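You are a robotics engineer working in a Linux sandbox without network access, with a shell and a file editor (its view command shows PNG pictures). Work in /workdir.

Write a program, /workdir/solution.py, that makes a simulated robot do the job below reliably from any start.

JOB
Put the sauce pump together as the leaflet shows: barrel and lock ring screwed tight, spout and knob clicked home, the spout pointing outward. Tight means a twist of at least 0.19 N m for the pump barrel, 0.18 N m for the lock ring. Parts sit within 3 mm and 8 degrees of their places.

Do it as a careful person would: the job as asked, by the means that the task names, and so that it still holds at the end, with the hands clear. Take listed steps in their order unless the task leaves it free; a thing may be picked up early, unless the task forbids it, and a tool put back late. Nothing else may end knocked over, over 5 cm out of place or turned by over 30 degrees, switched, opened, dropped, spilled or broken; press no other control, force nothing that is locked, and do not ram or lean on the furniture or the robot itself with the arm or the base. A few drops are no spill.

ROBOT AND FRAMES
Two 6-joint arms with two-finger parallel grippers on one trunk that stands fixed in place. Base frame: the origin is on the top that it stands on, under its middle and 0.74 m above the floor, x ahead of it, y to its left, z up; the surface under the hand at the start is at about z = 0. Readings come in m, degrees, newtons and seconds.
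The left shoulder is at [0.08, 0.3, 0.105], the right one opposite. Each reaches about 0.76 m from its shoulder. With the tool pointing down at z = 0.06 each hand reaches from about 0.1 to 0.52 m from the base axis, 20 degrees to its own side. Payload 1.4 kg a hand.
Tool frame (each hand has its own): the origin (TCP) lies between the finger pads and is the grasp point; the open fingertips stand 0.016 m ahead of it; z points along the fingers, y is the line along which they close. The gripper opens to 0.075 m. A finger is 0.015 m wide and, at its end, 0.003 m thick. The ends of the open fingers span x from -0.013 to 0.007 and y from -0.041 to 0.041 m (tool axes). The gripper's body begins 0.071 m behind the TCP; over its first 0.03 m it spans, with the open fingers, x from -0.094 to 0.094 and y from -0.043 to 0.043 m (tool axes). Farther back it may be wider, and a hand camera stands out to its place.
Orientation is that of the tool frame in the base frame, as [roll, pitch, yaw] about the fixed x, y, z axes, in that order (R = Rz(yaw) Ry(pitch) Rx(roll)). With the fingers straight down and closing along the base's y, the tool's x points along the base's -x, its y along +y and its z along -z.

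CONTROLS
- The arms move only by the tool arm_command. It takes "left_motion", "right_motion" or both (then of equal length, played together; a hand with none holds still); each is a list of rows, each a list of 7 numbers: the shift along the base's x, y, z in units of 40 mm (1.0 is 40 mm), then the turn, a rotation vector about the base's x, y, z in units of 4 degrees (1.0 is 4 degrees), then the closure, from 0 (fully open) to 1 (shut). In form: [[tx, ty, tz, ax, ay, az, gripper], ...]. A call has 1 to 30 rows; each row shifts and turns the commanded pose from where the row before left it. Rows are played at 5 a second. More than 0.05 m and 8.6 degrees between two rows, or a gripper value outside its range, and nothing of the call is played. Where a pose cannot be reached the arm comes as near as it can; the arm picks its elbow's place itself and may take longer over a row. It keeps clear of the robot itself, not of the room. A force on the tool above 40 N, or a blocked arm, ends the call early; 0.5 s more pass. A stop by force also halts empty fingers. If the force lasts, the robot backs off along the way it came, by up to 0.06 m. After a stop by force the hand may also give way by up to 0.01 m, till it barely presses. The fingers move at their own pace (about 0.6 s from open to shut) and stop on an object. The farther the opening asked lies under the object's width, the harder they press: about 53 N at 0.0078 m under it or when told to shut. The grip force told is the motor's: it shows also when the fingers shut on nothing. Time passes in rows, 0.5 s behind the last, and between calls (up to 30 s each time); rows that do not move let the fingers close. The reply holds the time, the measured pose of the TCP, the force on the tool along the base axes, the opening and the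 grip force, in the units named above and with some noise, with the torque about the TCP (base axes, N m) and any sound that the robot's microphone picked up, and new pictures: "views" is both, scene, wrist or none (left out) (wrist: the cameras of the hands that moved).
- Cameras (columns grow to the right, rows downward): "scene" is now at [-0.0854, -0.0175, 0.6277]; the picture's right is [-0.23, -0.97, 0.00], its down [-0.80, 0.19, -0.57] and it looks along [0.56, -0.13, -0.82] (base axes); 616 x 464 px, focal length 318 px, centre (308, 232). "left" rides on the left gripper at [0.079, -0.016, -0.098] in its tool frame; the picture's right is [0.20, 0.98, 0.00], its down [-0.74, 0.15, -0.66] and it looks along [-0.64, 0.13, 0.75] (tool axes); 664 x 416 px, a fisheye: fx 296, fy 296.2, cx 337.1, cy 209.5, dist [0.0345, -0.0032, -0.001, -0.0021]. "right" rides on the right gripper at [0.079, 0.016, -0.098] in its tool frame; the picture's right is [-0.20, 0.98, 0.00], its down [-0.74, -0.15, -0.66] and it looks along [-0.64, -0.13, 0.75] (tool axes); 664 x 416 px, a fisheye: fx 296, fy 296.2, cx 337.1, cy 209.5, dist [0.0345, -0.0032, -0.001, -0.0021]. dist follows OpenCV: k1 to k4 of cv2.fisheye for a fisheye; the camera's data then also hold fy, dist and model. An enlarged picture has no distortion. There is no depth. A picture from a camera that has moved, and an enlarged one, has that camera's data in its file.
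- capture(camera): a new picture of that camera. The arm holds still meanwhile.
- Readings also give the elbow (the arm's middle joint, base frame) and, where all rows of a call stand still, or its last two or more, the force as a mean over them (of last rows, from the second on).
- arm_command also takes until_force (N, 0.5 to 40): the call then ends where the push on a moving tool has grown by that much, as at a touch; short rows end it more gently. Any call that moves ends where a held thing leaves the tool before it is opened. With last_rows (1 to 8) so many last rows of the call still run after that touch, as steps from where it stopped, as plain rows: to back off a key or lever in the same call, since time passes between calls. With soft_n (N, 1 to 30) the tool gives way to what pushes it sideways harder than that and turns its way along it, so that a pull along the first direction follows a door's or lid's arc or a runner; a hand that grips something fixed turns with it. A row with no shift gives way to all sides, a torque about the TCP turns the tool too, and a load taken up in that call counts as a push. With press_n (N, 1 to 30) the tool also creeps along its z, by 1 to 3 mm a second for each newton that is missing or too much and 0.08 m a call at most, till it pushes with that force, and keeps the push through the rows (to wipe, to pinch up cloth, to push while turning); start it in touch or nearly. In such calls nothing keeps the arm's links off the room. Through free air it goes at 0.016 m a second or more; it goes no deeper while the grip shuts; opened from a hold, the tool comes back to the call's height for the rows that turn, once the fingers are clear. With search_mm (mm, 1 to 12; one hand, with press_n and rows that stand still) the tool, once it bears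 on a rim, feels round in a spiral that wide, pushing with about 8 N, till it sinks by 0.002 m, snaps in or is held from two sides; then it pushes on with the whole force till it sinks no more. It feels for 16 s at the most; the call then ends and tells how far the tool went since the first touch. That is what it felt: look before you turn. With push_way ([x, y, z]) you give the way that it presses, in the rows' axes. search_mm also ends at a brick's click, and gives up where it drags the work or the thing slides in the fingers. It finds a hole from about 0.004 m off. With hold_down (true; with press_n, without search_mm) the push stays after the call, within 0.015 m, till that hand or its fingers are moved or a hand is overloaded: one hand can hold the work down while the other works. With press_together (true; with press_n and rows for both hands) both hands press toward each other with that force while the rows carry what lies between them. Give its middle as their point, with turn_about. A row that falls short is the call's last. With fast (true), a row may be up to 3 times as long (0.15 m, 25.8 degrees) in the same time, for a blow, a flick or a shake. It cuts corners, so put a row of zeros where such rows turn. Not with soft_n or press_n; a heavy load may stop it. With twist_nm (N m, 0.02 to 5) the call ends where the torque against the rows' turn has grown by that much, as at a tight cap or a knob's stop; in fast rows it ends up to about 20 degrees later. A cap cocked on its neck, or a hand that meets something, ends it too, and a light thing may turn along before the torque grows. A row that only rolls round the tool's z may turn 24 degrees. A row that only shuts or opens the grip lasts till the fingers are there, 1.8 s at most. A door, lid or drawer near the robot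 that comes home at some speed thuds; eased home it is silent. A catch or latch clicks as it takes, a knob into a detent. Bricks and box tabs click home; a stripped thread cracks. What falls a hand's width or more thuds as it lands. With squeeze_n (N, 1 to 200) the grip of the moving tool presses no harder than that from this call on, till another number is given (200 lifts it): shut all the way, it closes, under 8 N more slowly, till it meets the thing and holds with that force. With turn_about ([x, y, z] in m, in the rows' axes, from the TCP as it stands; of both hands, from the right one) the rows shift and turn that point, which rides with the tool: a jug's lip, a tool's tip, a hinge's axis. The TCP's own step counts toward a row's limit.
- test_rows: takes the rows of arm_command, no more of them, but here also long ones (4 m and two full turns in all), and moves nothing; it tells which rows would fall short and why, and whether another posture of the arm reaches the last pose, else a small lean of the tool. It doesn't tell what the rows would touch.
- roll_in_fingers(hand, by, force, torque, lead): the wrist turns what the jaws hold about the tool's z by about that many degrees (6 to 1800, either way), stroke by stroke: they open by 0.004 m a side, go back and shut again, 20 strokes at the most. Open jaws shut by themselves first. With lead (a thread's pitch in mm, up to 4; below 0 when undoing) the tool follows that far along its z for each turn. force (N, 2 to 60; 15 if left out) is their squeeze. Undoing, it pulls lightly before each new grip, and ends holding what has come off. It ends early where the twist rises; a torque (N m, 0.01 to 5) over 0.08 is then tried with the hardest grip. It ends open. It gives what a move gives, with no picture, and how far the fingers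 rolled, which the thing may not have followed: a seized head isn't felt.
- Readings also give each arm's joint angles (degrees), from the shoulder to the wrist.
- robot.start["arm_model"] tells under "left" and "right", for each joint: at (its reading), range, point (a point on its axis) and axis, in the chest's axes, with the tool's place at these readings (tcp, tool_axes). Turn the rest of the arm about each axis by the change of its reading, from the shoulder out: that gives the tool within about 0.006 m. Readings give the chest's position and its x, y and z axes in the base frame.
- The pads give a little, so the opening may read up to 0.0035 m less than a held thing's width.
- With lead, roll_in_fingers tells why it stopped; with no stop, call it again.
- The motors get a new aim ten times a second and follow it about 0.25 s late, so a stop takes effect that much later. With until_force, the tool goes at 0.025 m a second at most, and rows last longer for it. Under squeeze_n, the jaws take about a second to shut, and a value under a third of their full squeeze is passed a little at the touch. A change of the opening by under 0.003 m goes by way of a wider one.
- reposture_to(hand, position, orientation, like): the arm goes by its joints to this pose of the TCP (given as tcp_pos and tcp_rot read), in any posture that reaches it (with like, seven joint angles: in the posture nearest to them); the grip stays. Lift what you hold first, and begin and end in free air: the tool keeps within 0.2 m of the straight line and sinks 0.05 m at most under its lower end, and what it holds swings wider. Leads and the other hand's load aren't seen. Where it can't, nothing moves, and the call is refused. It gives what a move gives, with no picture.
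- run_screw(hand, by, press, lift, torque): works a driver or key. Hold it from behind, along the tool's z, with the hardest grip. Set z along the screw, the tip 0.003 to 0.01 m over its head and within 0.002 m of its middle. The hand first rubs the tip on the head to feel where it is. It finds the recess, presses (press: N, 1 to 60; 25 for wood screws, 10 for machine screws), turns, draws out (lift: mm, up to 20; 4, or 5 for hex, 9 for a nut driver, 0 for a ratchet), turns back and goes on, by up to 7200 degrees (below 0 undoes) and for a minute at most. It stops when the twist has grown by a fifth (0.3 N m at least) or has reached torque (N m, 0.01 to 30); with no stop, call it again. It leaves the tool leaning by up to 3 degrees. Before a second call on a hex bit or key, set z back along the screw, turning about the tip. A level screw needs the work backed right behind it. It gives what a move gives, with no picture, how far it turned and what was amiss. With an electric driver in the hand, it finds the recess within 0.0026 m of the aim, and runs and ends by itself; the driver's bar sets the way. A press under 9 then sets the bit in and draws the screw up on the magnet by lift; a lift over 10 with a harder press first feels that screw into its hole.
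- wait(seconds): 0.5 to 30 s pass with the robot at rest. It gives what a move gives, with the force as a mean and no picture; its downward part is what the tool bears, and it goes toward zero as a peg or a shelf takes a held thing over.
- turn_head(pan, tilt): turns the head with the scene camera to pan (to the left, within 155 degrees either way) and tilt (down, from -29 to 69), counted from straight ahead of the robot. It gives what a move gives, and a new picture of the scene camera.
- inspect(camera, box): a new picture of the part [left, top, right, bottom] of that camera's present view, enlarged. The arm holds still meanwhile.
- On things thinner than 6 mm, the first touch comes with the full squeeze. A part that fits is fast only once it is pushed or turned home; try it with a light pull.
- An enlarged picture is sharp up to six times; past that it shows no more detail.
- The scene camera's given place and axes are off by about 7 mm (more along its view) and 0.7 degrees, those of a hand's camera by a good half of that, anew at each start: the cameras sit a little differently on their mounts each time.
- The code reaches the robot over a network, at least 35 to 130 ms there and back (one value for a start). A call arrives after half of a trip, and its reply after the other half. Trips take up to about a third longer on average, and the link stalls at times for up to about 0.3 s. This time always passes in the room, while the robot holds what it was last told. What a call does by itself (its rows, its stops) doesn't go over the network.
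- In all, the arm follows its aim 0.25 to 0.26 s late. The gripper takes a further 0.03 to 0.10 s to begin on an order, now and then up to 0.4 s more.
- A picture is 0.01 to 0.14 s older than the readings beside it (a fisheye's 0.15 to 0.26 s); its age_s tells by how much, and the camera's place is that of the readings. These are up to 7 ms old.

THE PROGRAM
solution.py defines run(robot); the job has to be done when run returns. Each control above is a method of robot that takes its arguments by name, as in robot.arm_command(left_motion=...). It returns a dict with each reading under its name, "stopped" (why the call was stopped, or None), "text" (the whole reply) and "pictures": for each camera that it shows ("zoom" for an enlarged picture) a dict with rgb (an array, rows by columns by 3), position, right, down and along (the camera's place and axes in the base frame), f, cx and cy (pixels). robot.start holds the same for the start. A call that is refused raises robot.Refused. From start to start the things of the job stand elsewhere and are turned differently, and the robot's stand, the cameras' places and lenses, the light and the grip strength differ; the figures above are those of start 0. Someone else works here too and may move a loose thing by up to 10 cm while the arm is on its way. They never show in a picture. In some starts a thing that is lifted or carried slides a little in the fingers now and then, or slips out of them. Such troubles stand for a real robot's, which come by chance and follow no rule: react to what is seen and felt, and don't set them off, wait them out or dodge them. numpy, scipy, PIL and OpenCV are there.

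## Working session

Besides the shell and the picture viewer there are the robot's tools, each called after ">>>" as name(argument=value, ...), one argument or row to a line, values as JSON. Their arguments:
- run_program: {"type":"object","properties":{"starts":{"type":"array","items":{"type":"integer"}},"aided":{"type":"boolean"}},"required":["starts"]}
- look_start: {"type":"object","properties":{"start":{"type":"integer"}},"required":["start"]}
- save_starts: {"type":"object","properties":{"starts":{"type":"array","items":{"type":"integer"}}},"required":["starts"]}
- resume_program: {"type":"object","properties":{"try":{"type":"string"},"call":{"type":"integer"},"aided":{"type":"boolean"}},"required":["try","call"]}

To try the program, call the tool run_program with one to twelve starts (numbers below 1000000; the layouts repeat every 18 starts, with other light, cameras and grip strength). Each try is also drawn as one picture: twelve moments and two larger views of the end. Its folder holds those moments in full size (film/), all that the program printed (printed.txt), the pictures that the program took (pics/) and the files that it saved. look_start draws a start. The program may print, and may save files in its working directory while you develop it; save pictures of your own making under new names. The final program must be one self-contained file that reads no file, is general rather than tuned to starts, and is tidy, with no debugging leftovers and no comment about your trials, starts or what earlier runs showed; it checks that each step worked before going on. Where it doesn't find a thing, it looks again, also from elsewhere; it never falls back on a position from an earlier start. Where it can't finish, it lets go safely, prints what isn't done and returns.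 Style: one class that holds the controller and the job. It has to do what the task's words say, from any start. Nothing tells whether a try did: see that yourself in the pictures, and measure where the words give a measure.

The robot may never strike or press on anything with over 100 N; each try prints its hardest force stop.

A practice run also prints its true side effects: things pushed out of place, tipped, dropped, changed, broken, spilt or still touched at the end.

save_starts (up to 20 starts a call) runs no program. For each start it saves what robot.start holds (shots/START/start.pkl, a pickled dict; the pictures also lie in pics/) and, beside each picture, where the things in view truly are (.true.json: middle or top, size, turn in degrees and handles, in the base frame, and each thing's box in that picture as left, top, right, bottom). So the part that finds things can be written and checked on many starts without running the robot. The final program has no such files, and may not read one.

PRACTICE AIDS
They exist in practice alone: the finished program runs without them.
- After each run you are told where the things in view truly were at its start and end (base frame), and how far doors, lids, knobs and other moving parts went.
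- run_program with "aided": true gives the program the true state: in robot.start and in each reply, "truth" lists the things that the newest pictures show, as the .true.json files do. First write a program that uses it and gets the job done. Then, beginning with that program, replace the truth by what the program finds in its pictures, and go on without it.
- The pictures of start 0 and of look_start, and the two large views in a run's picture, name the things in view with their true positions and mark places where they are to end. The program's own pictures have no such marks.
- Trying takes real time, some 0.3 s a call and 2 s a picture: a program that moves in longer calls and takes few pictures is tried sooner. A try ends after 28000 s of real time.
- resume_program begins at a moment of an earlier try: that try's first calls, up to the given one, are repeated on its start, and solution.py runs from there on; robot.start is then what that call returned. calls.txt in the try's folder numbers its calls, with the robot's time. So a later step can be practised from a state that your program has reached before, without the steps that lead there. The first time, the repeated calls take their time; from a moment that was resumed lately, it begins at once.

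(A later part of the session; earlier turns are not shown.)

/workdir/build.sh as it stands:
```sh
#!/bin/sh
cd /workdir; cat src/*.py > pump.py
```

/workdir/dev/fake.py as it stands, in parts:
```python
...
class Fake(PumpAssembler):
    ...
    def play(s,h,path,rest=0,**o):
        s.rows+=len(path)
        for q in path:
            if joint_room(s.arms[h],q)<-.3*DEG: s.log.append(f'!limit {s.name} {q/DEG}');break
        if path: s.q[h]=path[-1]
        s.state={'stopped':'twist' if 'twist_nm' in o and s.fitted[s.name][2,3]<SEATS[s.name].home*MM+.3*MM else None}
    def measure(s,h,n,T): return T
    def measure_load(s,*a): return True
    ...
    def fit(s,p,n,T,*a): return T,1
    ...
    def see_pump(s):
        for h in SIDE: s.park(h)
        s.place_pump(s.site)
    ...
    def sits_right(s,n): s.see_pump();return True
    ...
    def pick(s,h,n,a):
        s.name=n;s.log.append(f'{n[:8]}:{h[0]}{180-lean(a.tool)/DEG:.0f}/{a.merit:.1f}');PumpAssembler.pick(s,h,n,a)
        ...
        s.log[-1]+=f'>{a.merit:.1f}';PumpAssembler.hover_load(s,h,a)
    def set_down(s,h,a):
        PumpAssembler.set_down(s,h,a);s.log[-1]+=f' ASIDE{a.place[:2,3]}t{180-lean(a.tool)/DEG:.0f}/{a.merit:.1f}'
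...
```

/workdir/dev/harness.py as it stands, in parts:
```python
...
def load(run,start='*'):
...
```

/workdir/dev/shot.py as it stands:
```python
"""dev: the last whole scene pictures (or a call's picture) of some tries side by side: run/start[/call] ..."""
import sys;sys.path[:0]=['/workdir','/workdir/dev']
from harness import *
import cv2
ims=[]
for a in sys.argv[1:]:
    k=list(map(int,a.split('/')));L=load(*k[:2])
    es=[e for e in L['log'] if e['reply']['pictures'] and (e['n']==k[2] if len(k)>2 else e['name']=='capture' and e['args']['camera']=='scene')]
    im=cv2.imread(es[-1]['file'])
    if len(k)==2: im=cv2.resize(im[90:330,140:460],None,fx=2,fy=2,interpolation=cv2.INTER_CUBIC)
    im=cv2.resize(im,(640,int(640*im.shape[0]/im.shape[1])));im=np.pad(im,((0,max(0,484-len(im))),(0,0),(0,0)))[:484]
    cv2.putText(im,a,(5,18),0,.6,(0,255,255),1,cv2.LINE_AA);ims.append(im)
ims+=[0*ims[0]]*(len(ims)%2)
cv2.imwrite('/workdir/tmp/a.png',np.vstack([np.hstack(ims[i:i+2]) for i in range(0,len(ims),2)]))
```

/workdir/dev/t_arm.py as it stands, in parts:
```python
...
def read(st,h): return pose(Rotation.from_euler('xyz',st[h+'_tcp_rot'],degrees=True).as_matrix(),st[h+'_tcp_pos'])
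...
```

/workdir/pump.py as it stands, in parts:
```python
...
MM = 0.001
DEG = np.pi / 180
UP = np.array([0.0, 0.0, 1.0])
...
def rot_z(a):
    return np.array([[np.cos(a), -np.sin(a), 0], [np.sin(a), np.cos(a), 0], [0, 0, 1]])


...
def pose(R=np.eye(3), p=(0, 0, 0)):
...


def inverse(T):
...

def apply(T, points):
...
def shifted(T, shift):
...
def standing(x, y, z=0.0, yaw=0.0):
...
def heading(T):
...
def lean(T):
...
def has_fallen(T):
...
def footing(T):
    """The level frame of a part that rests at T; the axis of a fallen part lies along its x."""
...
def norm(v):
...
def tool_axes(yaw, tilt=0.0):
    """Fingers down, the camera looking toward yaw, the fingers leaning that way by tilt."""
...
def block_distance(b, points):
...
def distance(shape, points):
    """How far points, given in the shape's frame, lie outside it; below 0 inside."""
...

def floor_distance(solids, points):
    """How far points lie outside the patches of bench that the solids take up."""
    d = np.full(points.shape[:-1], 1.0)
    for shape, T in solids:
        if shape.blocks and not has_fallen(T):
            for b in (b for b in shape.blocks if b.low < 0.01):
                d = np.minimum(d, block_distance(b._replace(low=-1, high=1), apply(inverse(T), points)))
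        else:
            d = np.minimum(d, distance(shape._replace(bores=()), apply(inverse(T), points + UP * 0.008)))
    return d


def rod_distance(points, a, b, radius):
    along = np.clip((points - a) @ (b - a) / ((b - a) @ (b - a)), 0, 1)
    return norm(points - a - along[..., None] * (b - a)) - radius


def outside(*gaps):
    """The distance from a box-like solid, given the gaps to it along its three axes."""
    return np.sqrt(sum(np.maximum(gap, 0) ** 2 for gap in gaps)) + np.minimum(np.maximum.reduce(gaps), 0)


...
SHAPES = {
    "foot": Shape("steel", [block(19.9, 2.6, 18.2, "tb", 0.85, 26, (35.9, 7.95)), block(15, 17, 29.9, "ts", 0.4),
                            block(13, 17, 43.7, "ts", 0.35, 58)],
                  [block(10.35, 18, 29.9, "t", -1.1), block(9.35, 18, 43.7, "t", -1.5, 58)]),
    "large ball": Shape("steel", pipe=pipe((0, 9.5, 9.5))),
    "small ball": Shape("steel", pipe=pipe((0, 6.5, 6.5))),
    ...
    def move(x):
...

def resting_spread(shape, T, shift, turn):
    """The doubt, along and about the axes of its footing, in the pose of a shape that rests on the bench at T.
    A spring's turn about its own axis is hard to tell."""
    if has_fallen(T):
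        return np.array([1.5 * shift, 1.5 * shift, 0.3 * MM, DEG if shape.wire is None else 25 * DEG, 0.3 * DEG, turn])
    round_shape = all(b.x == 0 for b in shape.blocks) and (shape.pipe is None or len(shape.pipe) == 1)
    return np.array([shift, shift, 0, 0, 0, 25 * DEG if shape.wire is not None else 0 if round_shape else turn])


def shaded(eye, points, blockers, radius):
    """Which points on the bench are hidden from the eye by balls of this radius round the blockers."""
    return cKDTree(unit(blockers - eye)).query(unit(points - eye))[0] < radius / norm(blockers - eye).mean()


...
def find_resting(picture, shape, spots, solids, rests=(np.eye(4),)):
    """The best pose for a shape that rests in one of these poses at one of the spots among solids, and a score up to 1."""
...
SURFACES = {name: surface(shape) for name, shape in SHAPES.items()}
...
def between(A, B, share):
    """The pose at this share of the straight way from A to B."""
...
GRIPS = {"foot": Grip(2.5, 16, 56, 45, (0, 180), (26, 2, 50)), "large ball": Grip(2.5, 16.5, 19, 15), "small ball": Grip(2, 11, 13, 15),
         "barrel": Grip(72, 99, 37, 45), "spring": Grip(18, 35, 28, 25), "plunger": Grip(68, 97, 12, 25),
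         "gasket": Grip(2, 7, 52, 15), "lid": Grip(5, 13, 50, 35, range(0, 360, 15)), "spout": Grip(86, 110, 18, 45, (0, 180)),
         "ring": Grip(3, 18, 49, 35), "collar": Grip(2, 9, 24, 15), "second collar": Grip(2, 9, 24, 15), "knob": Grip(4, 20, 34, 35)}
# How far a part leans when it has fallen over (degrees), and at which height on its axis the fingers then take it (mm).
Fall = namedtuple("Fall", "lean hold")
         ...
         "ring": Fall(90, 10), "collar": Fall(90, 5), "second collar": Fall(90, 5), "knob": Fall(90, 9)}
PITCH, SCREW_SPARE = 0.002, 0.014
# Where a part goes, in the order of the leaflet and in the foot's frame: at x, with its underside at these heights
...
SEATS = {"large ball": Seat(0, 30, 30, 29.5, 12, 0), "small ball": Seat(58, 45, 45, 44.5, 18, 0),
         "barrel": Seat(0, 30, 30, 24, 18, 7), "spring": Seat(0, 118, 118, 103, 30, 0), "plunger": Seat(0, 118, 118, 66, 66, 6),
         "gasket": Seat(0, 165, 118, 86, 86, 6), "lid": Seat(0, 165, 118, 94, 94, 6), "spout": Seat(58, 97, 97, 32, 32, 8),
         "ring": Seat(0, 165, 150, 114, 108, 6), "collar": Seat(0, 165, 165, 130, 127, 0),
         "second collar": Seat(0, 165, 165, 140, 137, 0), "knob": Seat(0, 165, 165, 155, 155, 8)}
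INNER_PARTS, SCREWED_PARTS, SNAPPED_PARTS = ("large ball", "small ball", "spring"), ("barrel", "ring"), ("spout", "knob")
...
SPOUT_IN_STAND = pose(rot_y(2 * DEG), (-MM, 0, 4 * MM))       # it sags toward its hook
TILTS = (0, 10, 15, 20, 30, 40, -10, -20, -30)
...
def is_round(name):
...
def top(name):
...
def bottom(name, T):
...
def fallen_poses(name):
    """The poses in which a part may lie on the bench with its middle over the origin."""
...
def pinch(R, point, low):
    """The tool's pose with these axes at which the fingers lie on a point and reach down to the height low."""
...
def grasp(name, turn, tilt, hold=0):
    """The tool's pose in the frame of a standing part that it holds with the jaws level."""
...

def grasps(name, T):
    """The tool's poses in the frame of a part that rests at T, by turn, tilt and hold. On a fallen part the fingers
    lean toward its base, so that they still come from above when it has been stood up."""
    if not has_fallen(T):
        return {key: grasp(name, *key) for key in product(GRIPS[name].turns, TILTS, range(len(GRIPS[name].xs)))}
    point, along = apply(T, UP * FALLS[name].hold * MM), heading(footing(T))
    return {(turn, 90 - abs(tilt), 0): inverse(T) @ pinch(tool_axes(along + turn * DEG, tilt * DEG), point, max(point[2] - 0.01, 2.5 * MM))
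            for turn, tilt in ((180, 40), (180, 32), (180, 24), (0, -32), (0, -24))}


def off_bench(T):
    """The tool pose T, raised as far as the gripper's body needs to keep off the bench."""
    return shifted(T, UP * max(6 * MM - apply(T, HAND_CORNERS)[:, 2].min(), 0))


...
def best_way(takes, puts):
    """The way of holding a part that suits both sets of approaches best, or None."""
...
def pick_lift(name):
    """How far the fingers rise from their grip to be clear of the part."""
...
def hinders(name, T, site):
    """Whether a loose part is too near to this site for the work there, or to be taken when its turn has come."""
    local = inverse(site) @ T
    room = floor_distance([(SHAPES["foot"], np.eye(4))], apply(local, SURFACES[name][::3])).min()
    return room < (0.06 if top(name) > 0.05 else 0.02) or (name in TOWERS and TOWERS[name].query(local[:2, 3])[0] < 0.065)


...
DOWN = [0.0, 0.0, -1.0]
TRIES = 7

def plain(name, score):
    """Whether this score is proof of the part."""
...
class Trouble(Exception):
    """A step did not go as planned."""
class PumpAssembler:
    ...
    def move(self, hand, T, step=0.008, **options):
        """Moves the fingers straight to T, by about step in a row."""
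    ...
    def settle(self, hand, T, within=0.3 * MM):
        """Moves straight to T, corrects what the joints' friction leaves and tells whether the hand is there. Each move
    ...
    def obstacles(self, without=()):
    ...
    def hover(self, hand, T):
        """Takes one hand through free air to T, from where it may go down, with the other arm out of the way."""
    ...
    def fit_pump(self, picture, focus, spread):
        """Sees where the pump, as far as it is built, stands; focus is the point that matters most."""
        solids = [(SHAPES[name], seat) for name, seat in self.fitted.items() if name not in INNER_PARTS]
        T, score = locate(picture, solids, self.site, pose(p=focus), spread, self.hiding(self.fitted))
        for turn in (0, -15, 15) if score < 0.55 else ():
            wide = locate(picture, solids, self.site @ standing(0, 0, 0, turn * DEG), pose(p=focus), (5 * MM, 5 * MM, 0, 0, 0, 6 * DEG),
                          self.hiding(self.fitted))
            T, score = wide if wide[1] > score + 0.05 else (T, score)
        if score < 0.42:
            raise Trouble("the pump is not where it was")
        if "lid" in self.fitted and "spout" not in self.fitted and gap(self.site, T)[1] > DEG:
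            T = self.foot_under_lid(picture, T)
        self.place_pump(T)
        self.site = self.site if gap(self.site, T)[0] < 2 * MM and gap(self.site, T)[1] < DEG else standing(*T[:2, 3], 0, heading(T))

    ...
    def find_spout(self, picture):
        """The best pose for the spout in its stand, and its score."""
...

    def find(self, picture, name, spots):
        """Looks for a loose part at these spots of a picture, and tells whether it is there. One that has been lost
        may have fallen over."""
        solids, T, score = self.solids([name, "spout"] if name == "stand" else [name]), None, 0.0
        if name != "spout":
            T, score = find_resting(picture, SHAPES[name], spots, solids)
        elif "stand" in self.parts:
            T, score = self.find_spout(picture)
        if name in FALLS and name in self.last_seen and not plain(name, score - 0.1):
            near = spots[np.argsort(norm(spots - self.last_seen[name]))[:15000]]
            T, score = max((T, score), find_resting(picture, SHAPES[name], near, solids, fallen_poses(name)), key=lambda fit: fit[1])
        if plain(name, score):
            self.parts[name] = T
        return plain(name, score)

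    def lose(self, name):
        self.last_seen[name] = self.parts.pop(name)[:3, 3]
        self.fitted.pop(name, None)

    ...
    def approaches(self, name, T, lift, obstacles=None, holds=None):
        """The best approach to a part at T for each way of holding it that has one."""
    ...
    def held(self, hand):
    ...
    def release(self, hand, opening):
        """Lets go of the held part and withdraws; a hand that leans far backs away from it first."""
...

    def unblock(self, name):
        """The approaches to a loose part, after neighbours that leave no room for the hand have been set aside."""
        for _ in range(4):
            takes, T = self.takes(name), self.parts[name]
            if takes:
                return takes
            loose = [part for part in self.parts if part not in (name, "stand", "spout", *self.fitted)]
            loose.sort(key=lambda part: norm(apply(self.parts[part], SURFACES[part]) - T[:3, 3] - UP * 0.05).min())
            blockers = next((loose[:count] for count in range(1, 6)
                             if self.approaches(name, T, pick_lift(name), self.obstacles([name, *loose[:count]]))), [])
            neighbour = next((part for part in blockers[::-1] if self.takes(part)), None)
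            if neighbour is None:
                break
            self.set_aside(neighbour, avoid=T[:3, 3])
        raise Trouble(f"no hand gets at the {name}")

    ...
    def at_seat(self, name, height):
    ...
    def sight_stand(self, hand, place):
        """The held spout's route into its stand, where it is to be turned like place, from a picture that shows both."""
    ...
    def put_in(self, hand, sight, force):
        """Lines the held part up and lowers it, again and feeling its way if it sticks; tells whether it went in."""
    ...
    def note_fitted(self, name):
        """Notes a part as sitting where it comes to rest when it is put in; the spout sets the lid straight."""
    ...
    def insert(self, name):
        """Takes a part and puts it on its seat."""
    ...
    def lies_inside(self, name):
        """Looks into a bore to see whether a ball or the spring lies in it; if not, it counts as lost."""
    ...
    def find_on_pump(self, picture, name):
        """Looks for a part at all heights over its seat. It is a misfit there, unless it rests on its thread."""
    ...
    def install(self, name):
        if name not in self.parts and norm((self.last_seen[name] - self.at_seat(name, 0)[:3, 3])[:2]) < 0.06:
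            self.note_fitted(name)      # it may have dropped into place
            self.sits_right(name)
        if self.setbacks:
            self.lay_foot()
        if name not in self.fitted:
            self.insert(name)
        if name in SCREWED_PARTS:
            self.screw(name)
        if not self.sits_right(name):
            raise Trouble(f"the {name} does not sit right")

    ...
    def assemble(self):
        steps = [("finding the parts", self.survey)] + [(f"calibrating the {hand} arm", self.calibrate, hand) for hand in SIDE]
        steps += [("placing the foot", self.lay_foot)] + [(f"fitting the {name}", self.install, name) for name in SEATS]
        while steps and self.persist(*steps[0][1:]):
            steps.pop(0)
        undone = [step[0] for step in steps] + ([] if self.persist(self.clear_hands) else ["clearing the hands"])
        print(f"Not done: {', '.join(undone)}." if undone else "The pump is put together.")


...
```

View /workdir/tmp/a.png

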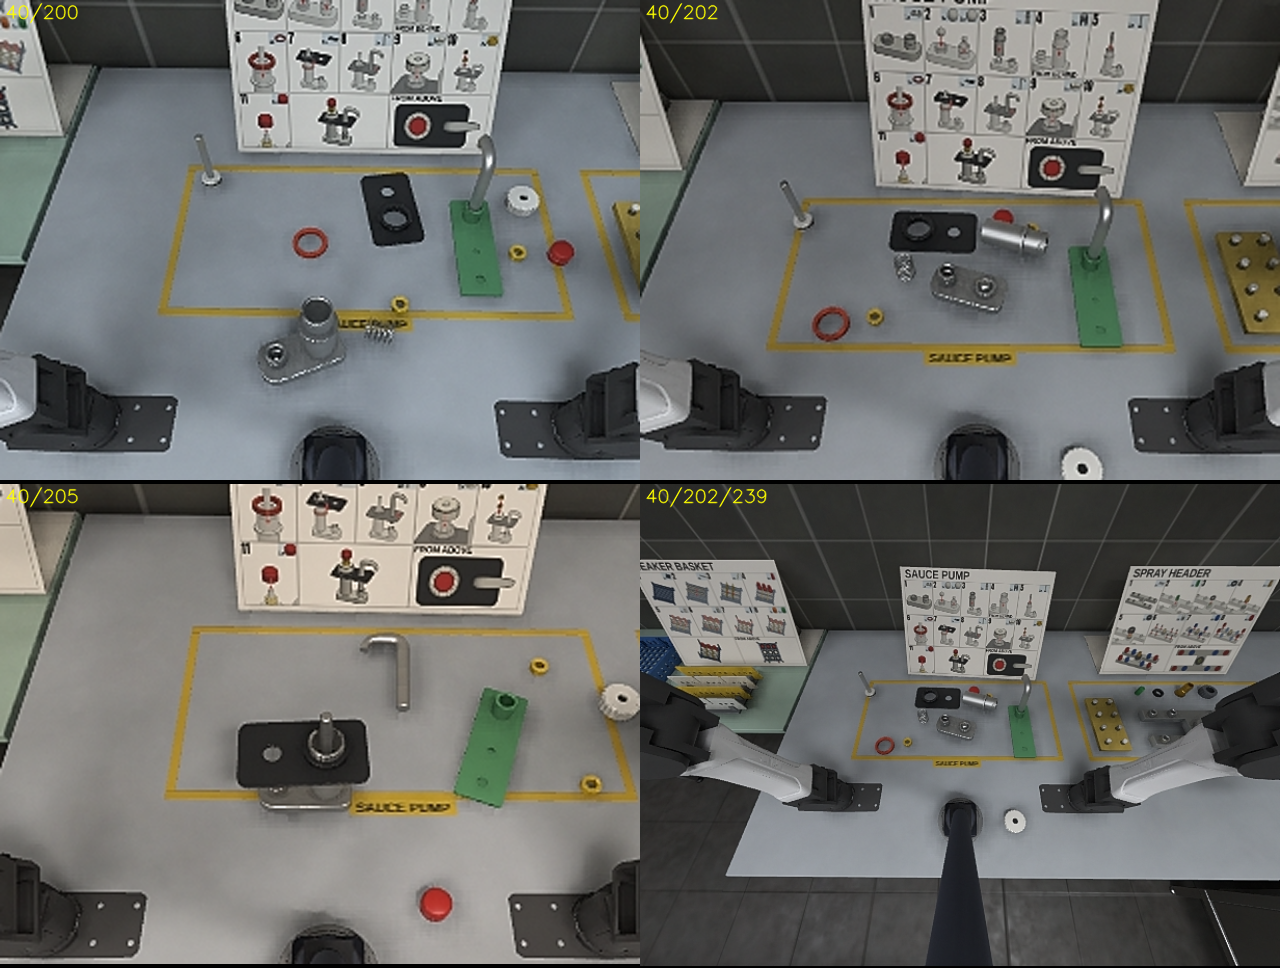

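```bash
cd /workdir && cat dev/calls.py | head -20; python3 dev/calls.py 40 201 537 545 | cut -c1-260; python3 dev/calls.py 40 201 600 609 | cut -c1-260;  python3 dev/calls.py 40 201 631 639 | cut -c1-260; python3 dev/shot.py 40/201/537 40/201/607 40/201/631 40/201/668
```

```text
import sys
sys.path[:0]=['/workdir','/workdir/dev']
from pump import *
from harness import *
np.set_printoptions(precision=1,suppress=True,linewidth=220)
run,start,a,b=map(int,sys.argv[1:5]);L=load(run,start)
for e in L['log']:
    if a<=e['n']<=b:
        k=e['args'];h='left' if 'left_motion' in k else 'right' if 'right_motion' in k else None
        if not h: print(e['n'],e['name'],k);continue
        m=np.array(k[h+'_motion']);r=e['reply']
        print(e['n'],h[0],len(m),'rows',m[:,:3].sum(0)*40,m[:,3:6].sum(0)*4,{a:b for a,b in k.items() if 'motion' not in a and a!='push_way'},'t',r['clock'],'p',np.array(r[h+'_tcp_pos'])*1e3,'F',r[h+'_force'],'w',round(r[h+'_width']*1e3,1),'q',r[h+'_joint angles'],str(r['stopped'])[:40])
537 inspect {'camera': 'left', 'box': [180, 0, 445, 294]}
538 l 1 rows [-1.  -1.3  0.2] [-0.1  0.  -0.2] {} t 998.7 p [430.8 178.5  45.9] F [0.8, -0.7, 0.2] w 66.0 q [20.2, 30.2, 0.0, 83.2, 72.0, 109.0, 105.4] None
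539 l 5 rows [ -0.6  -0.5 -23. ] [-0.1  0.  -0.2] {'until_force': 15} t 1000.2 p [431.4 176.8  23.3] F [-0.3, -0.1, 0.6] w 66.0 q [20.4, 31.5, 0.0, 86.5, 67.5, 109.0, 105.6] None
540 l 1 rows [-1.2  1.2 -0.4] [-0.1  0.2 -0.2] {'until_force': 15} t 1001.0 p [429.9 178.6  21.5] F [0.1, -1.1, 0.5] w 66.0 q [20.0, 31.4, 0.0, 87.0, 67.1, 108.5, 104.7] None
541 l 1 rows [ 0.1 -0.3  0.7] [ 0.3 -0.4  0.3] {'until_force': 15} t 1001.8 p [429.3 177.7  21.6] F [0.8, 0.5, -0.6] w 66.0 q [20.4, 31.1, 0.0, 87.5, 66.8, 109.0, 105.5] None
542 l 1 rows [0. 0. 0.] [0. 0. 0.] {'squeeze_n': 35} t 1003.2 p [430.  177.9  22.6] F [0.1, 0.5, 0.3] w 47.7 q [20.3, 31.1, 0.0, 87.3, 66.9, 109.0, 105.3] None
543 l 2 rows [0. 0. 0.] [0. 0. 0.] {} t 1004.2 p [430.  177.9  22.6] F [0.8, -0.1, 0.3] w 47.7 q [20.3, 31.1, 0.0, 87.3, 66.9, 109.0, 105.3] None
544 l 4 rows [-0.7 -0.  22.7] [-0.  0. -0.] {} t 1006.2 p [429.8 177.7  45.8] F [0.6, -0.8, 0.3] w 13.7 q [20.4, 29.9, 0.0, 83.6, 71.8, 109.0, 105.4] stopped in row 4 (left hand): the held t
545 l 1 rows [0. 0. 0.] [0. 0. 0.] {} t 1007.1 p [428.9 177.7  45.2] F [-0.7, -0.2, -0.6] w 25.4 q [20.4, 29.9, 0.0, 83.8, 71.8, 109.0, 105.4] None
600 inspect {'camera': 'left', 'box': [178, 0, 447, 298]}
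601 l 1 rows [-0.1 -1.8  1.1] [-0.4  0.1 -0.2] {} t 1111.5 p [446.7 176.7  47.6] F [-4.3, 2.1, -1.2] w 66.0 q [19.6, 33.6, 0.0, 77.6, 74.0, 108.9, 105.0] None
602 l 5 rows [ -0.9   0.5 -24.6] [ 0.1  0.2 -0.1] {'until_force': 15} t 1113.1 p [445.3 177.6  23.3] F [1.2, -0.8, 1.0] w 66.0 q [19.6, 34.3, 0.0, 82.0, 68.9, 108.9, 105.0] None
603 l 1 rows [ 0.5 -0.4 -0.3] [ 0.   0.2 -0.1] {'until_force': 15} t 1113.9 p [445.3 177.4  22.8] F [-1.6, 0.8, -1.0] w 66.0 q [19.6, 34.6, 0.0, 81.6, 69.2, 108.9, 104.5] None
604 l 1 rows [0. 0. 0.] [0. 0. 0.] {'squeeze_n': 35} t 1115.3 p [445.4 177.1  22.3] F [1.9, -0.8, 0.7] w 47.5 q [19.6, 34.7, 0.0, 81.6, 69.1, 108.9, 104.5] None
605 l 2 rows [0. 0. 0.] [0. 0. 0.] {} t 1116.2 p [445.3 177.1  22.1] F [0.0, -0.6, -0.7] w 47.5 q [19.6, 34.7, 0.0, 81.6, 69.1, 108.9, 104.5] None
606 l 4 rows [-0.4  0.3 24. ] [-0.  0. -0.] {} t 1117.6 p [444.8 177.6  44.7] F [0.0, -0.2, -1.2] w 47.5 q [19.6, 33.8, 0.0, 77.9, 73.9, 108.9, 104.5] None
607 inspect {'camera': 'left', 'box': [148, 0, 464, 317]}
608 l 30 rows [-234.2 -286.   219.8] [ -10.   -15.9 -169.7] {} t 1120.9 p [437.2 133.3 143.1] F [-2.1, 1.2, -0.9] w 11.9 q [25.0, 32.6, 0.0, 57.2, 87.8, 107.4, 83.2] stopped in row 10 (left hand): the held 
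609 l 1 rows [0. 0. 0.] [0. 0. 0.] {} t 1122.7 p [436.8 132.9 143.1] F [0.2, -0.4, 0.4] w 23.8 q [25.0, 32.5, 0.0, 57.2, 87.8, 107.4, 83.3] None
631 inspect {'camera': 'left', 'box': [146, 0, 435, 310]}
632 l 1 rows [-0.9 -0.7 -0.9] [-0.1  0.  -0.2] {} t 1165.8 p [457.5 211.7  46.1] F [0.2, -0.9, 1.4] w 66.2 q [14.5, 29.3, 0.0, 84.5, 61.2, 109.1, 74.4] None
633 l 5 rows [ -0.3  -0.4 -23.4] [-0.1  0.  -0.1] {'until_force': 15} t 1167.3 p [457.6 210.7  22.9] F [0.0, 0.0, 0.6] w 66.2 q [14.7, 30.3, 0.0, 88.4, 56.1, 109.0, 74.2] None
634 l 1 rows [-0.4  0.6 -0.2] [-0.1  0.1  0.2] {'until_force': 15} t 1168.2 p [456.6 211.5  21.2] F [-1.9, 0.5, 0.5] w 66.2 q [14.6, 30.3, 0.0, 88.8, 56.0, 109.1, 74.6] None
635 l 1 rows [ 0.3 -0.1  0.8] [-0.1  0.  -0.2] {'until_force': 15} t 1169.0 p [457.3 211.5  22. ] F [1.8, 0.1, -0.4] w 66.2 q [14.4, 30.3, 0.0, 88.6, 55.9, 108.6, 73.9] None
636 l 1 rows [0. 0. 0.] [0. 0. 0.] {'squeeze_n': 35} t 1170.3 p [457.  211.2  21.8] F [-0.2, 0.2, 0.4] w 48.9 q [14.5, 30.3, 0.0, 88.6, 56.0, 108.7, 74.1] None
637 l 2 rows [0. 0. 0.] [0. 0. 0.] {} t 1171.3 p [457.  211.2  21.8] F [-0.7, 0.8, -0.7] w 48.9 q [14.5, 30.3, 0.0, 88.6, 56.0, 108.7, 74.1] None
638 l 4 rows [-0.1  0.3 23.7] [-0.  0. -0.] {} t 1172.8 p [456.8 211.3  44.9] F [-2.6, 0.6, 0.6] w 37.5 q [14.4, 29.3, 0.0, 84.7, 61.0, 108.7, 74.1] None
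639 l 1 rows [0. 0. 0.] [0. 0. 0.] {} t 1173.8 p [457.6 211.8  45.9] F [0.7, -1.9, 0.1] w 49.6 q [14.4, 29.3, 0.0, 84.5, 61.2, 108.7, 74.1] None
```

View /workdir/tmp/a.png

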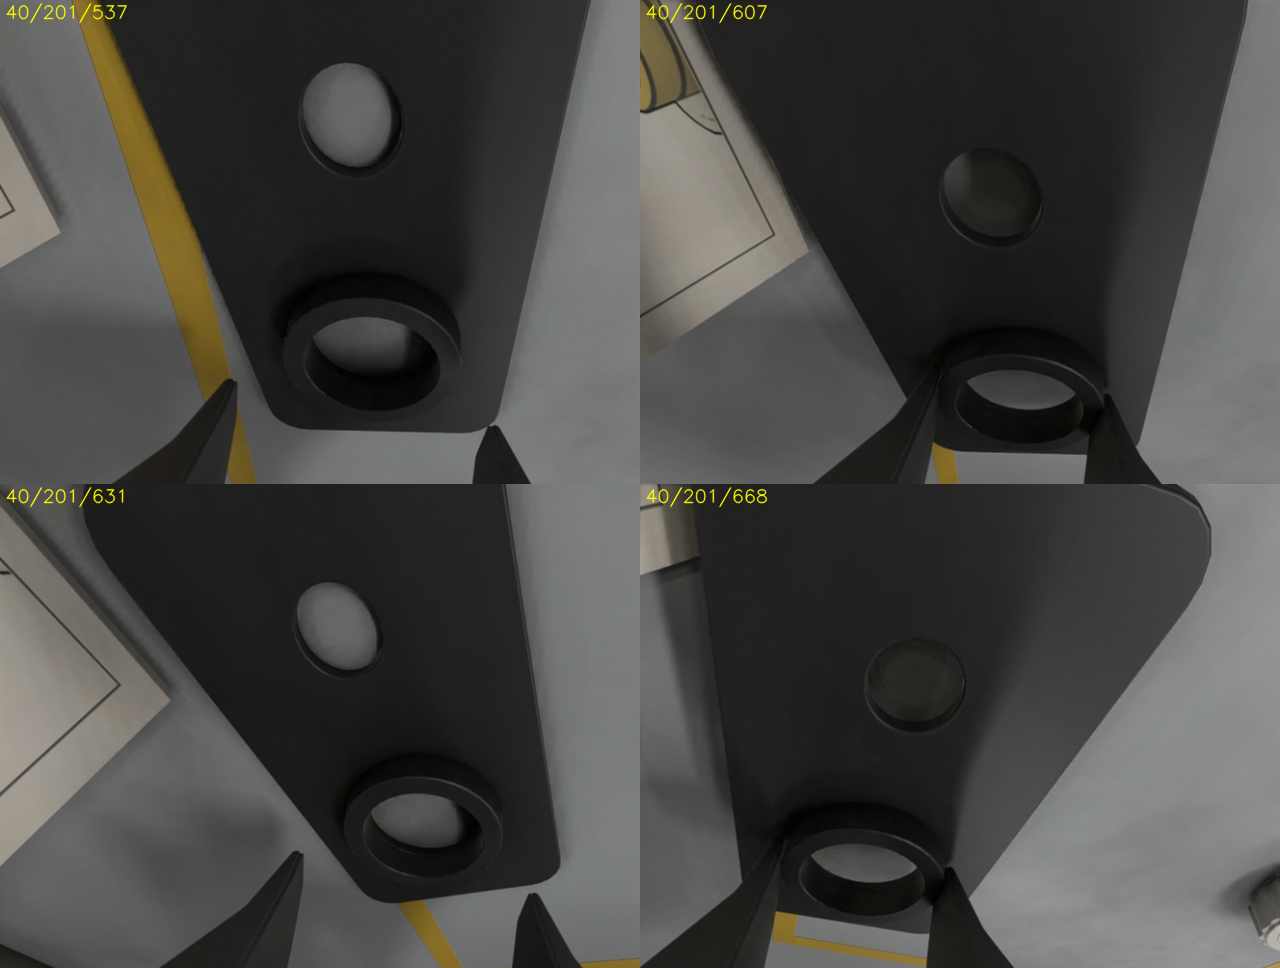

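```bash
cd /workdir && cat > dev/t_drops2.py <<'E'
import sys,glob,re;sys.path[:0]=['/workdir','/workdir/dev']
from harness import *
np.set_printoptions(precision=0,suppress=True,linewidth=220)
for d in sorted(glob.glob('/workdir/runs/0[3-9]?_start*')):
    try: L=pickle.load(open(d+'/log.pkl','rb'));txt=open(d+'/log.txt').read()
    except Exception: continue
    ns=[(int(m[1]),m[2]) for m in re.finditer(r'\[(\d+)\] TROUBLE the (.*) slipped',txt)];dr=[int(m[1]) for m in re.finditer(r'\[(\d+)\] DROP ',txt)]
    log={e['n']:e for e in L['log']}
    for n,name in ns:
        if any(0<=n-k<=3 for k in dr) or n not in log: continue
        h='left' if 'left_motion' in log[n]['args'] else 'right'
        k=n
        while k in log and 'squeeze_n' not in log[k]['args']: k-=1
        if k not in log: continue
        a,b=log[k]['reply'],log[n]['reply'];print(d[-14:],name,'t',round(b['clock']-a['clock'],1),'from',np.array(a[h+'_tcp_pos'])*1e3,'to',np.array(b[h+'_tcp_pos'])*1e3,'calls',n-k)
E
python3 dev/t_drops2.py | head -30
```

```text
ns/037_start11 spring t 9.8 from [394. 105.  37.] to [265.  -6. 154.] calls 4
ns/037_start15 ring t 7.7 from [ 325. -179.   25.] to [ 236. -148.   57.] calls 4
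ns/037_start15 ring t 4.0 from [ 272. -176.   19.] to [ 272. -176.   50.] calls 2
s/039_start100 foot t 7.1 from [ 282. -292.   17.] to [ 290. -285.  151.] calls 4
s/039_start100 spring t 3.2 from [261. 269.  34.] to [262. 269.  67.] calls 2
s/039_start100 plunger t 3.6 from [199. 258.  86.] to [200. 258. 125.] calls 2
s/039_start105 second collar t 5.4 from [ 126. -427.   22.] to [ 142. -449.  178.] calls 4
s/040_start201 lid t 3.0 from [430. 178.  23.] to [430. 178.  46.] calls 2
s/040_start201 lid t 5.6 from [445. 177.  22.] to [437. 133. 143.] calls 4
s/040_start201 lid t 2.5 from [457. 211.  22.] to [457. 211.  45.] calls 2
```

```bash
cd /workdir && cp -r src old/src_040 && python3 - <<'E'
import sys;sys.path.insert(0,'dev');from ed import *
# shapes
between(S,'def floor_distance','def rod_distance','''def floor_distance(solids, points):
    """How far points lie outside the patches that the solids take up at their height or above."""
    d = np.full(points.shape[:-1], 1.0)
    for shape, T in solids:
        local = apply(inverse(T), points)
        if shape.blocks and not has_fallen(T):
            for b in (b for b in shape.blocks if b.low < 0.01):
                d = np.minimum(d, block_distance(b._replace(low=-1, high=1), local) + (local[..., 2] > b.high - MM))
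        else:
            d = np.minimum(d, distance(shape._replace(bores=()), local + 0.008 * T[2, :3]))
    return d


def on_plates(solids, spots):
    """The spots on and next to the flat plates of the solids, raised to their tops."""
    plates = [(b, T) for shape, T in solids for b in shape.blocks if b.half.any()]
    return np.vstack([spots[:0]] + [spots[block_distance(b._replace(low=-1), apply(inverse(T), spots)) < 0.02] + UP * (T[2, 3] + b.high)
                                    for b, T in plates])


''')
sub(P,'apply(local, SURFACES[name][::3])).min()','apply(local, SURFACES[name][::3]) * (1, 1, 0)).min()')
between(V,'def resting_spread','def shaded','''def resting_spread(shape, T, shift, turn):
    """The doubt, along and about the axes of its footing, in the pose of a shape that rests at T. On another part it
    may lean. A spring's turn about its own axis is hard to tell."""
    if has_fallen(T):
        return np.array([1.5 * shift, 1.5 * shift, 0.3 * MM, DEG if shape.wire is None else 25 * DEG, 0.3 * DEG, turn])
    round_shape = all(b.x == 0 for b in shape.blocks) and (shape.pipe is None or len(shape.pipe) == 1)
    rise, tilt = (1.5 * MM, 3 * DEG) if T[2, 3] > 0.5 * MM and shape.pipe is None else (0, 0)
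    return np.array([shift, shift, rise, tilt, tilt, 25 * DEG if shape.wire is not None else 0 if round_shape else turn])


''')
between(P,'def grasps(','def off_bench','''def grasps(name, T):
    """The tool's poses in the frame of a part that rests at T, by turn, tilt and hold. A fallen part can be stood up
    from hold 0, where the fingers lean toward its base and so still come from above when it stands."""
    if not has_fallen(T):
        return {key: grasp(name, *key) for key in product(GRIPS[name].turns, TILTS, range(len(GRIPS[name].xs)))}
    steep = [(180, 40, 0), (180, 32, 0), (180, 24, 0), (0, -32, 0), (0, -24, 0)]
    points, holds = apply(T, UP * MM * np.array(FALLS[name].holds)[:, None]), {}
    for turn, tilt, hold in steep + list(product((0, 180), (0, 15, 30, 40, -15, -30), range(1, len(points)))):
        R = tool_axes(heading(footing(T)) + turn * DEG, tilt * DEG)
        holds[turn, tilt if hold else 90 - abs(tilt), hold] = inverse(T) @ pinch(R, points[hold], max(points[hold, 2] - 0.01, 2.5 * MM))
    return holds


''')
between(P,'# How far a part leans when','PITCH, SCREW','''# How far a part leans when it has fallen over (degrees), and at which heights on its axis the fingers then take it (mm).
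Fall = namedtuple("Fall", "lean holds")
FALLS = {"barrel": Fall(85.4, (86, 45)), "spring": Fall(90, (26, 18)), "plunger": Fall(96, (68, 35, 80)),
         "spout": Fall(90, (72, 60, 90, 30)), "ring": Fall(90, (10, 10)), "collar": Fall(90, (5, 5)),
         "second collar": Fall(90, (5, 5)), "knob": Fall(90, (9, 9))}
''')
sub(C,'TRIES = 7','TRIES = 12')
between(C,'    def find(self','    def lose','''    def find(self, picture, name, spots):
        """Looks for a loose part at these spots of a picture, and tells whether it is there. One that has been lost
        may have fallen over, or onto another part."""
        shape, solids, fits = SHAPES[name], self.solids([name, "spout"] if name == "stand" else [name]), [(None, 0.0)]
        if name != "spout":
            fits.append(find_resting(picture, shape, spots, solids))
        elif "stand" in self.parts:
            fits.append(self.find_spout(picture))
        if name in self.last_seen and shape.blocks and not plain(name, fits[-1][1] - 0.1):
            near = spots[np.argsort(norm(spots - self.last_seen[name]))[:30000]]
            fits += [find_resting(picture, shape, near, solids, fallen_poses(name))] if name in FALLS else []
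            fits += [find_resting(picture, shape, on_plates(solids, near), solids)] if name != "spout" else []
        T, score = max(fits, key=lambda fit: fit[1])
        if plain(name, score):
            self.parts[name] = T
        return plain(name, score)

''')
sub(C,'if score < 0.42:','if score < (0.42 if self.setbacks < 2 else 0.32):')
between(H,'    def set_down','    def unblock','''    def touch_down(self, hand, approach):
        """Lowers the held part onto a free place, and looks that it has not met something there."""
        name, place = self.load[hand].name, approach.place
        T = approach.tool @ self.load[hand].place
        tool = off_bench(shifted(approach.tool, np.r_[(place - T)[:2, 3], bottom(name, place) - bottom(name, T)]))
        expected = apply(tool @ self.load[hand].place, SURFACES[name])
        self.settle(hand, shifted(tool, UP * 5 * MM), MM)
        self.move(hand, shifted(tool, -UP * MM), MM, until_force=8, rest=2)
        if self.setbacks < 2 and self.measure_load(hand) and (apply(self.held(hand), SURFACES[name]) - expected)[:, 2].max() > 4.5 * MM:
            raise Trouble(f"something lies under the {name}")

    def set_down(self, hand, approach):
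        """Puts the held part on a free place, or the spout in its stand."""
        name, place = self.load[hand].name, approach.place
        self.hover(hand, shifted(approach.tool, UP * approach.lift))
        self.play(hand, [], rest=1)
        guided = self.measure_load(hand) and name == "spout" and not has_fallen(place) and self.setbacks < TRIES - 1
        if not (guided and self.put_in(hand, lambda: self.sight_stand(hand, place), 6)):
            self.touch_down(hand, approach)
        self.release(hand, approach.opening)
        self.parts[name] = pose(place[:3, :3] @ rot_z(heading(inverse(place) @ self.parts[name])), place[:3, 3])
        T = self.measure(hand, name, self.parts[name])
        if T is None:
            self.lose(name)
            raise Trouble(f"the {name} does not rest where it was put")
        self.parts[name] = T

    def free_places(self, name, avoid, rest=np.eye(4)):
        """Poses in which a part rests like rest, with room round it, out of the pump's way and in easy reach; the best first."""
        if name == "spout" and not has_fallen(rest):
            return [self.parts["stand"] @ standing(0, 0, 0, yaw * DEG) @ SPOUT_IN_STAND for yaw in sorted(range(-180, 180, 15), key=abs)]
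        others, body = self.obstacles([name]), SURFACES[name][::5]
        low, tall = (cKDTree(others[others[:, 2] > z, :2]) for z in (-1, 0.05))
        best, found = np.array([0.3, 0.12 * np.sign(self.parts[name][1, 3])]), []
        yaws = range(0, 360, 45 if has_fallen(rest) else 360 if is_round(name) else 60)
        for x, y, yaw in product(np.arange(0.12, 0.46, 0.03), np.arange(-0.36, 0.37, 0.03), yaws):
            T = standing(x, y, 0, yaw * DEG) @ rest
            points = apply(T, body)[:, :2]
            room, hand_room = low.query(points)[0].min(), (low if top(name) > 0.05 else tall).query(points)[0].min()
            if room > 0.02 and norm(points - avoid[:2]).min() > 0.1 and (name == "foot" or not hinders(name, T, self.site)):
                found.append((norm(T[:2, 3] - best) + 5 * max(0.03 - room, 0) + 4 * max(0.06 - hand_room, 0) + 0.05 * self.chance.uniform(), T))
        return [T for _, T in sorted(found, key=lambda entry: entry[0])[:50 * len(yaws)]]

    def carry(self, name, takes, places, holds, onward):
        """Takes a part to the first of the places that it can get to, and from which it can go to the onward approaches
        if these are given; tells whether there was one."""
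        for place in places:
            puts = self.approaches(name, place, pick_lift(name), holds={key: holds[key] for key in holds if key in {way[1:] for way in takes}})
            way = best_way(takes, puts)
            if way and (onward is None or best_way(self.approaches(name, place, pick_lift(name)), onward)):
                self.pick(way.hand, name, takes[way])
                self.set_down(way.hand, puts[way])
                return True
        return False

    def set_aside(self, name, onward=None, avoid=np.ones(3)):
        """Stands a part on a free place away from the spot to avoid; if the approaches to its next place are given,
        on one that suits them. A fallen part may first have to be laid elsewhere."""
        for _ in range(2):
            takes, T, places = self.unblock(name), self.parts[name], self.free_places(name, avoid)
            holds = {key: off_bench(held) for key, held in grasps(name, T).items() if not (has_fallen(T) and key[2])}
            if self.carry(name, takes, places, holds, onward):
                return
            if not has_fallen(T):
                break
            raises = {way: put for place in places[:12] for way, put in self.approaches(name, place, pick_lift(name), holds=holds).items()}
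            rest = standing(*-apply(T, UP * top(name) / 2)[:2]) @ T
            if not self.carry(name, takes, self.free_places(name, avoid, rest), grasps(name, T), raises):
                break
        raise Trouble(f"there is no place to which the {name} can be moved")

''')
sub(J,'''        if name not in self.parts and norm((self.last_seen[name] - self.at_seat(name, 0)[:3, 3])[:2]) < 0.06:
            self.note_fitted(name)      # it may have dropped into place
            self.sits_right(name)
''','''        """Fits a part and checks it. One that was lost near its seat may have dropped into it."""
        if name not in self.parts and norm((self.last_seen[name] - self.at_seat(name, 0)[:3, 3])[:2]) < 0.06:
            if name in INNER_PARTS:
                self.note_fitted(name)
                self.lies_inside(name)
            else:
                self.find_on_pump(self.see_pump(), name)
''')
sub(J,'''        steps += [("placing the foot", self.lay_foot)] + [(f"fitting the {name}", self.install, name) for name in SEATS]''',
'''        steps += [("looking over the bench", self.start_over), ("placing the foot", self.lay_foot)]
        steps += [(f"fitting the {name}", self.install, name) for name in SEATS]''')
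E
./build.sh; python3 dev/fake.py 39/109 39/100 | cut -c1-700
```

```text
39/109 cpu30 rows3130 foot:r0/1.8 ASIDE[0.24 0.03]t0/2.7 | foot:l0/2.7 ASIDE[ 0.16 -0.06]t0/2.9 | SITE[ 0.16 -0.06]70 | large ba:r10/3.0>1.7 | small ba:r0/3.0>1.9 | barrel:l10/3.0>2.9 | screw180 | spring:l15/3.0>2.5 | plunger:l20/3.0>2.7 | gasket:l20/2.8>1.9 | lid:l20/2.4>1.7 | spout:r28/3.0>2.9 | ring:r15/2.7>2.0 | screw170 | collar:l20/2.9>2.1 | second c:r20/3.0>2.0 | knob:l20/3.0>2.7
39/100 cpu33 rows3374 barrel:l0/2.9 ASIDE[0.3  0.18]t0/2.9 | foot:r10/2.7 ASIDE[ 0.15 -0.09]t10/2.6 | foot:l0/2.7 ASIDE[0.16 0.06]t0/2.8 | SITE[0.16 0.06]70 | large ba:l10/2.8>1.8 | small ba:r15/3.0>1.9 | barrel:l10/3.0>3.0 | screw180 | spring:l10/3.0>2.4 | plunger:l20/2.8>2.8 | gasket:l15/2.8>1.6 | lid:r20/2.4>1.5 | spout:r28/2.8>3.0 | ring:r15/2.1>1.9 | screw180 | collar:r20/2.7>2.0 | second c:l20/3.0>2.1 | knob:r20/2.8>2.7
```

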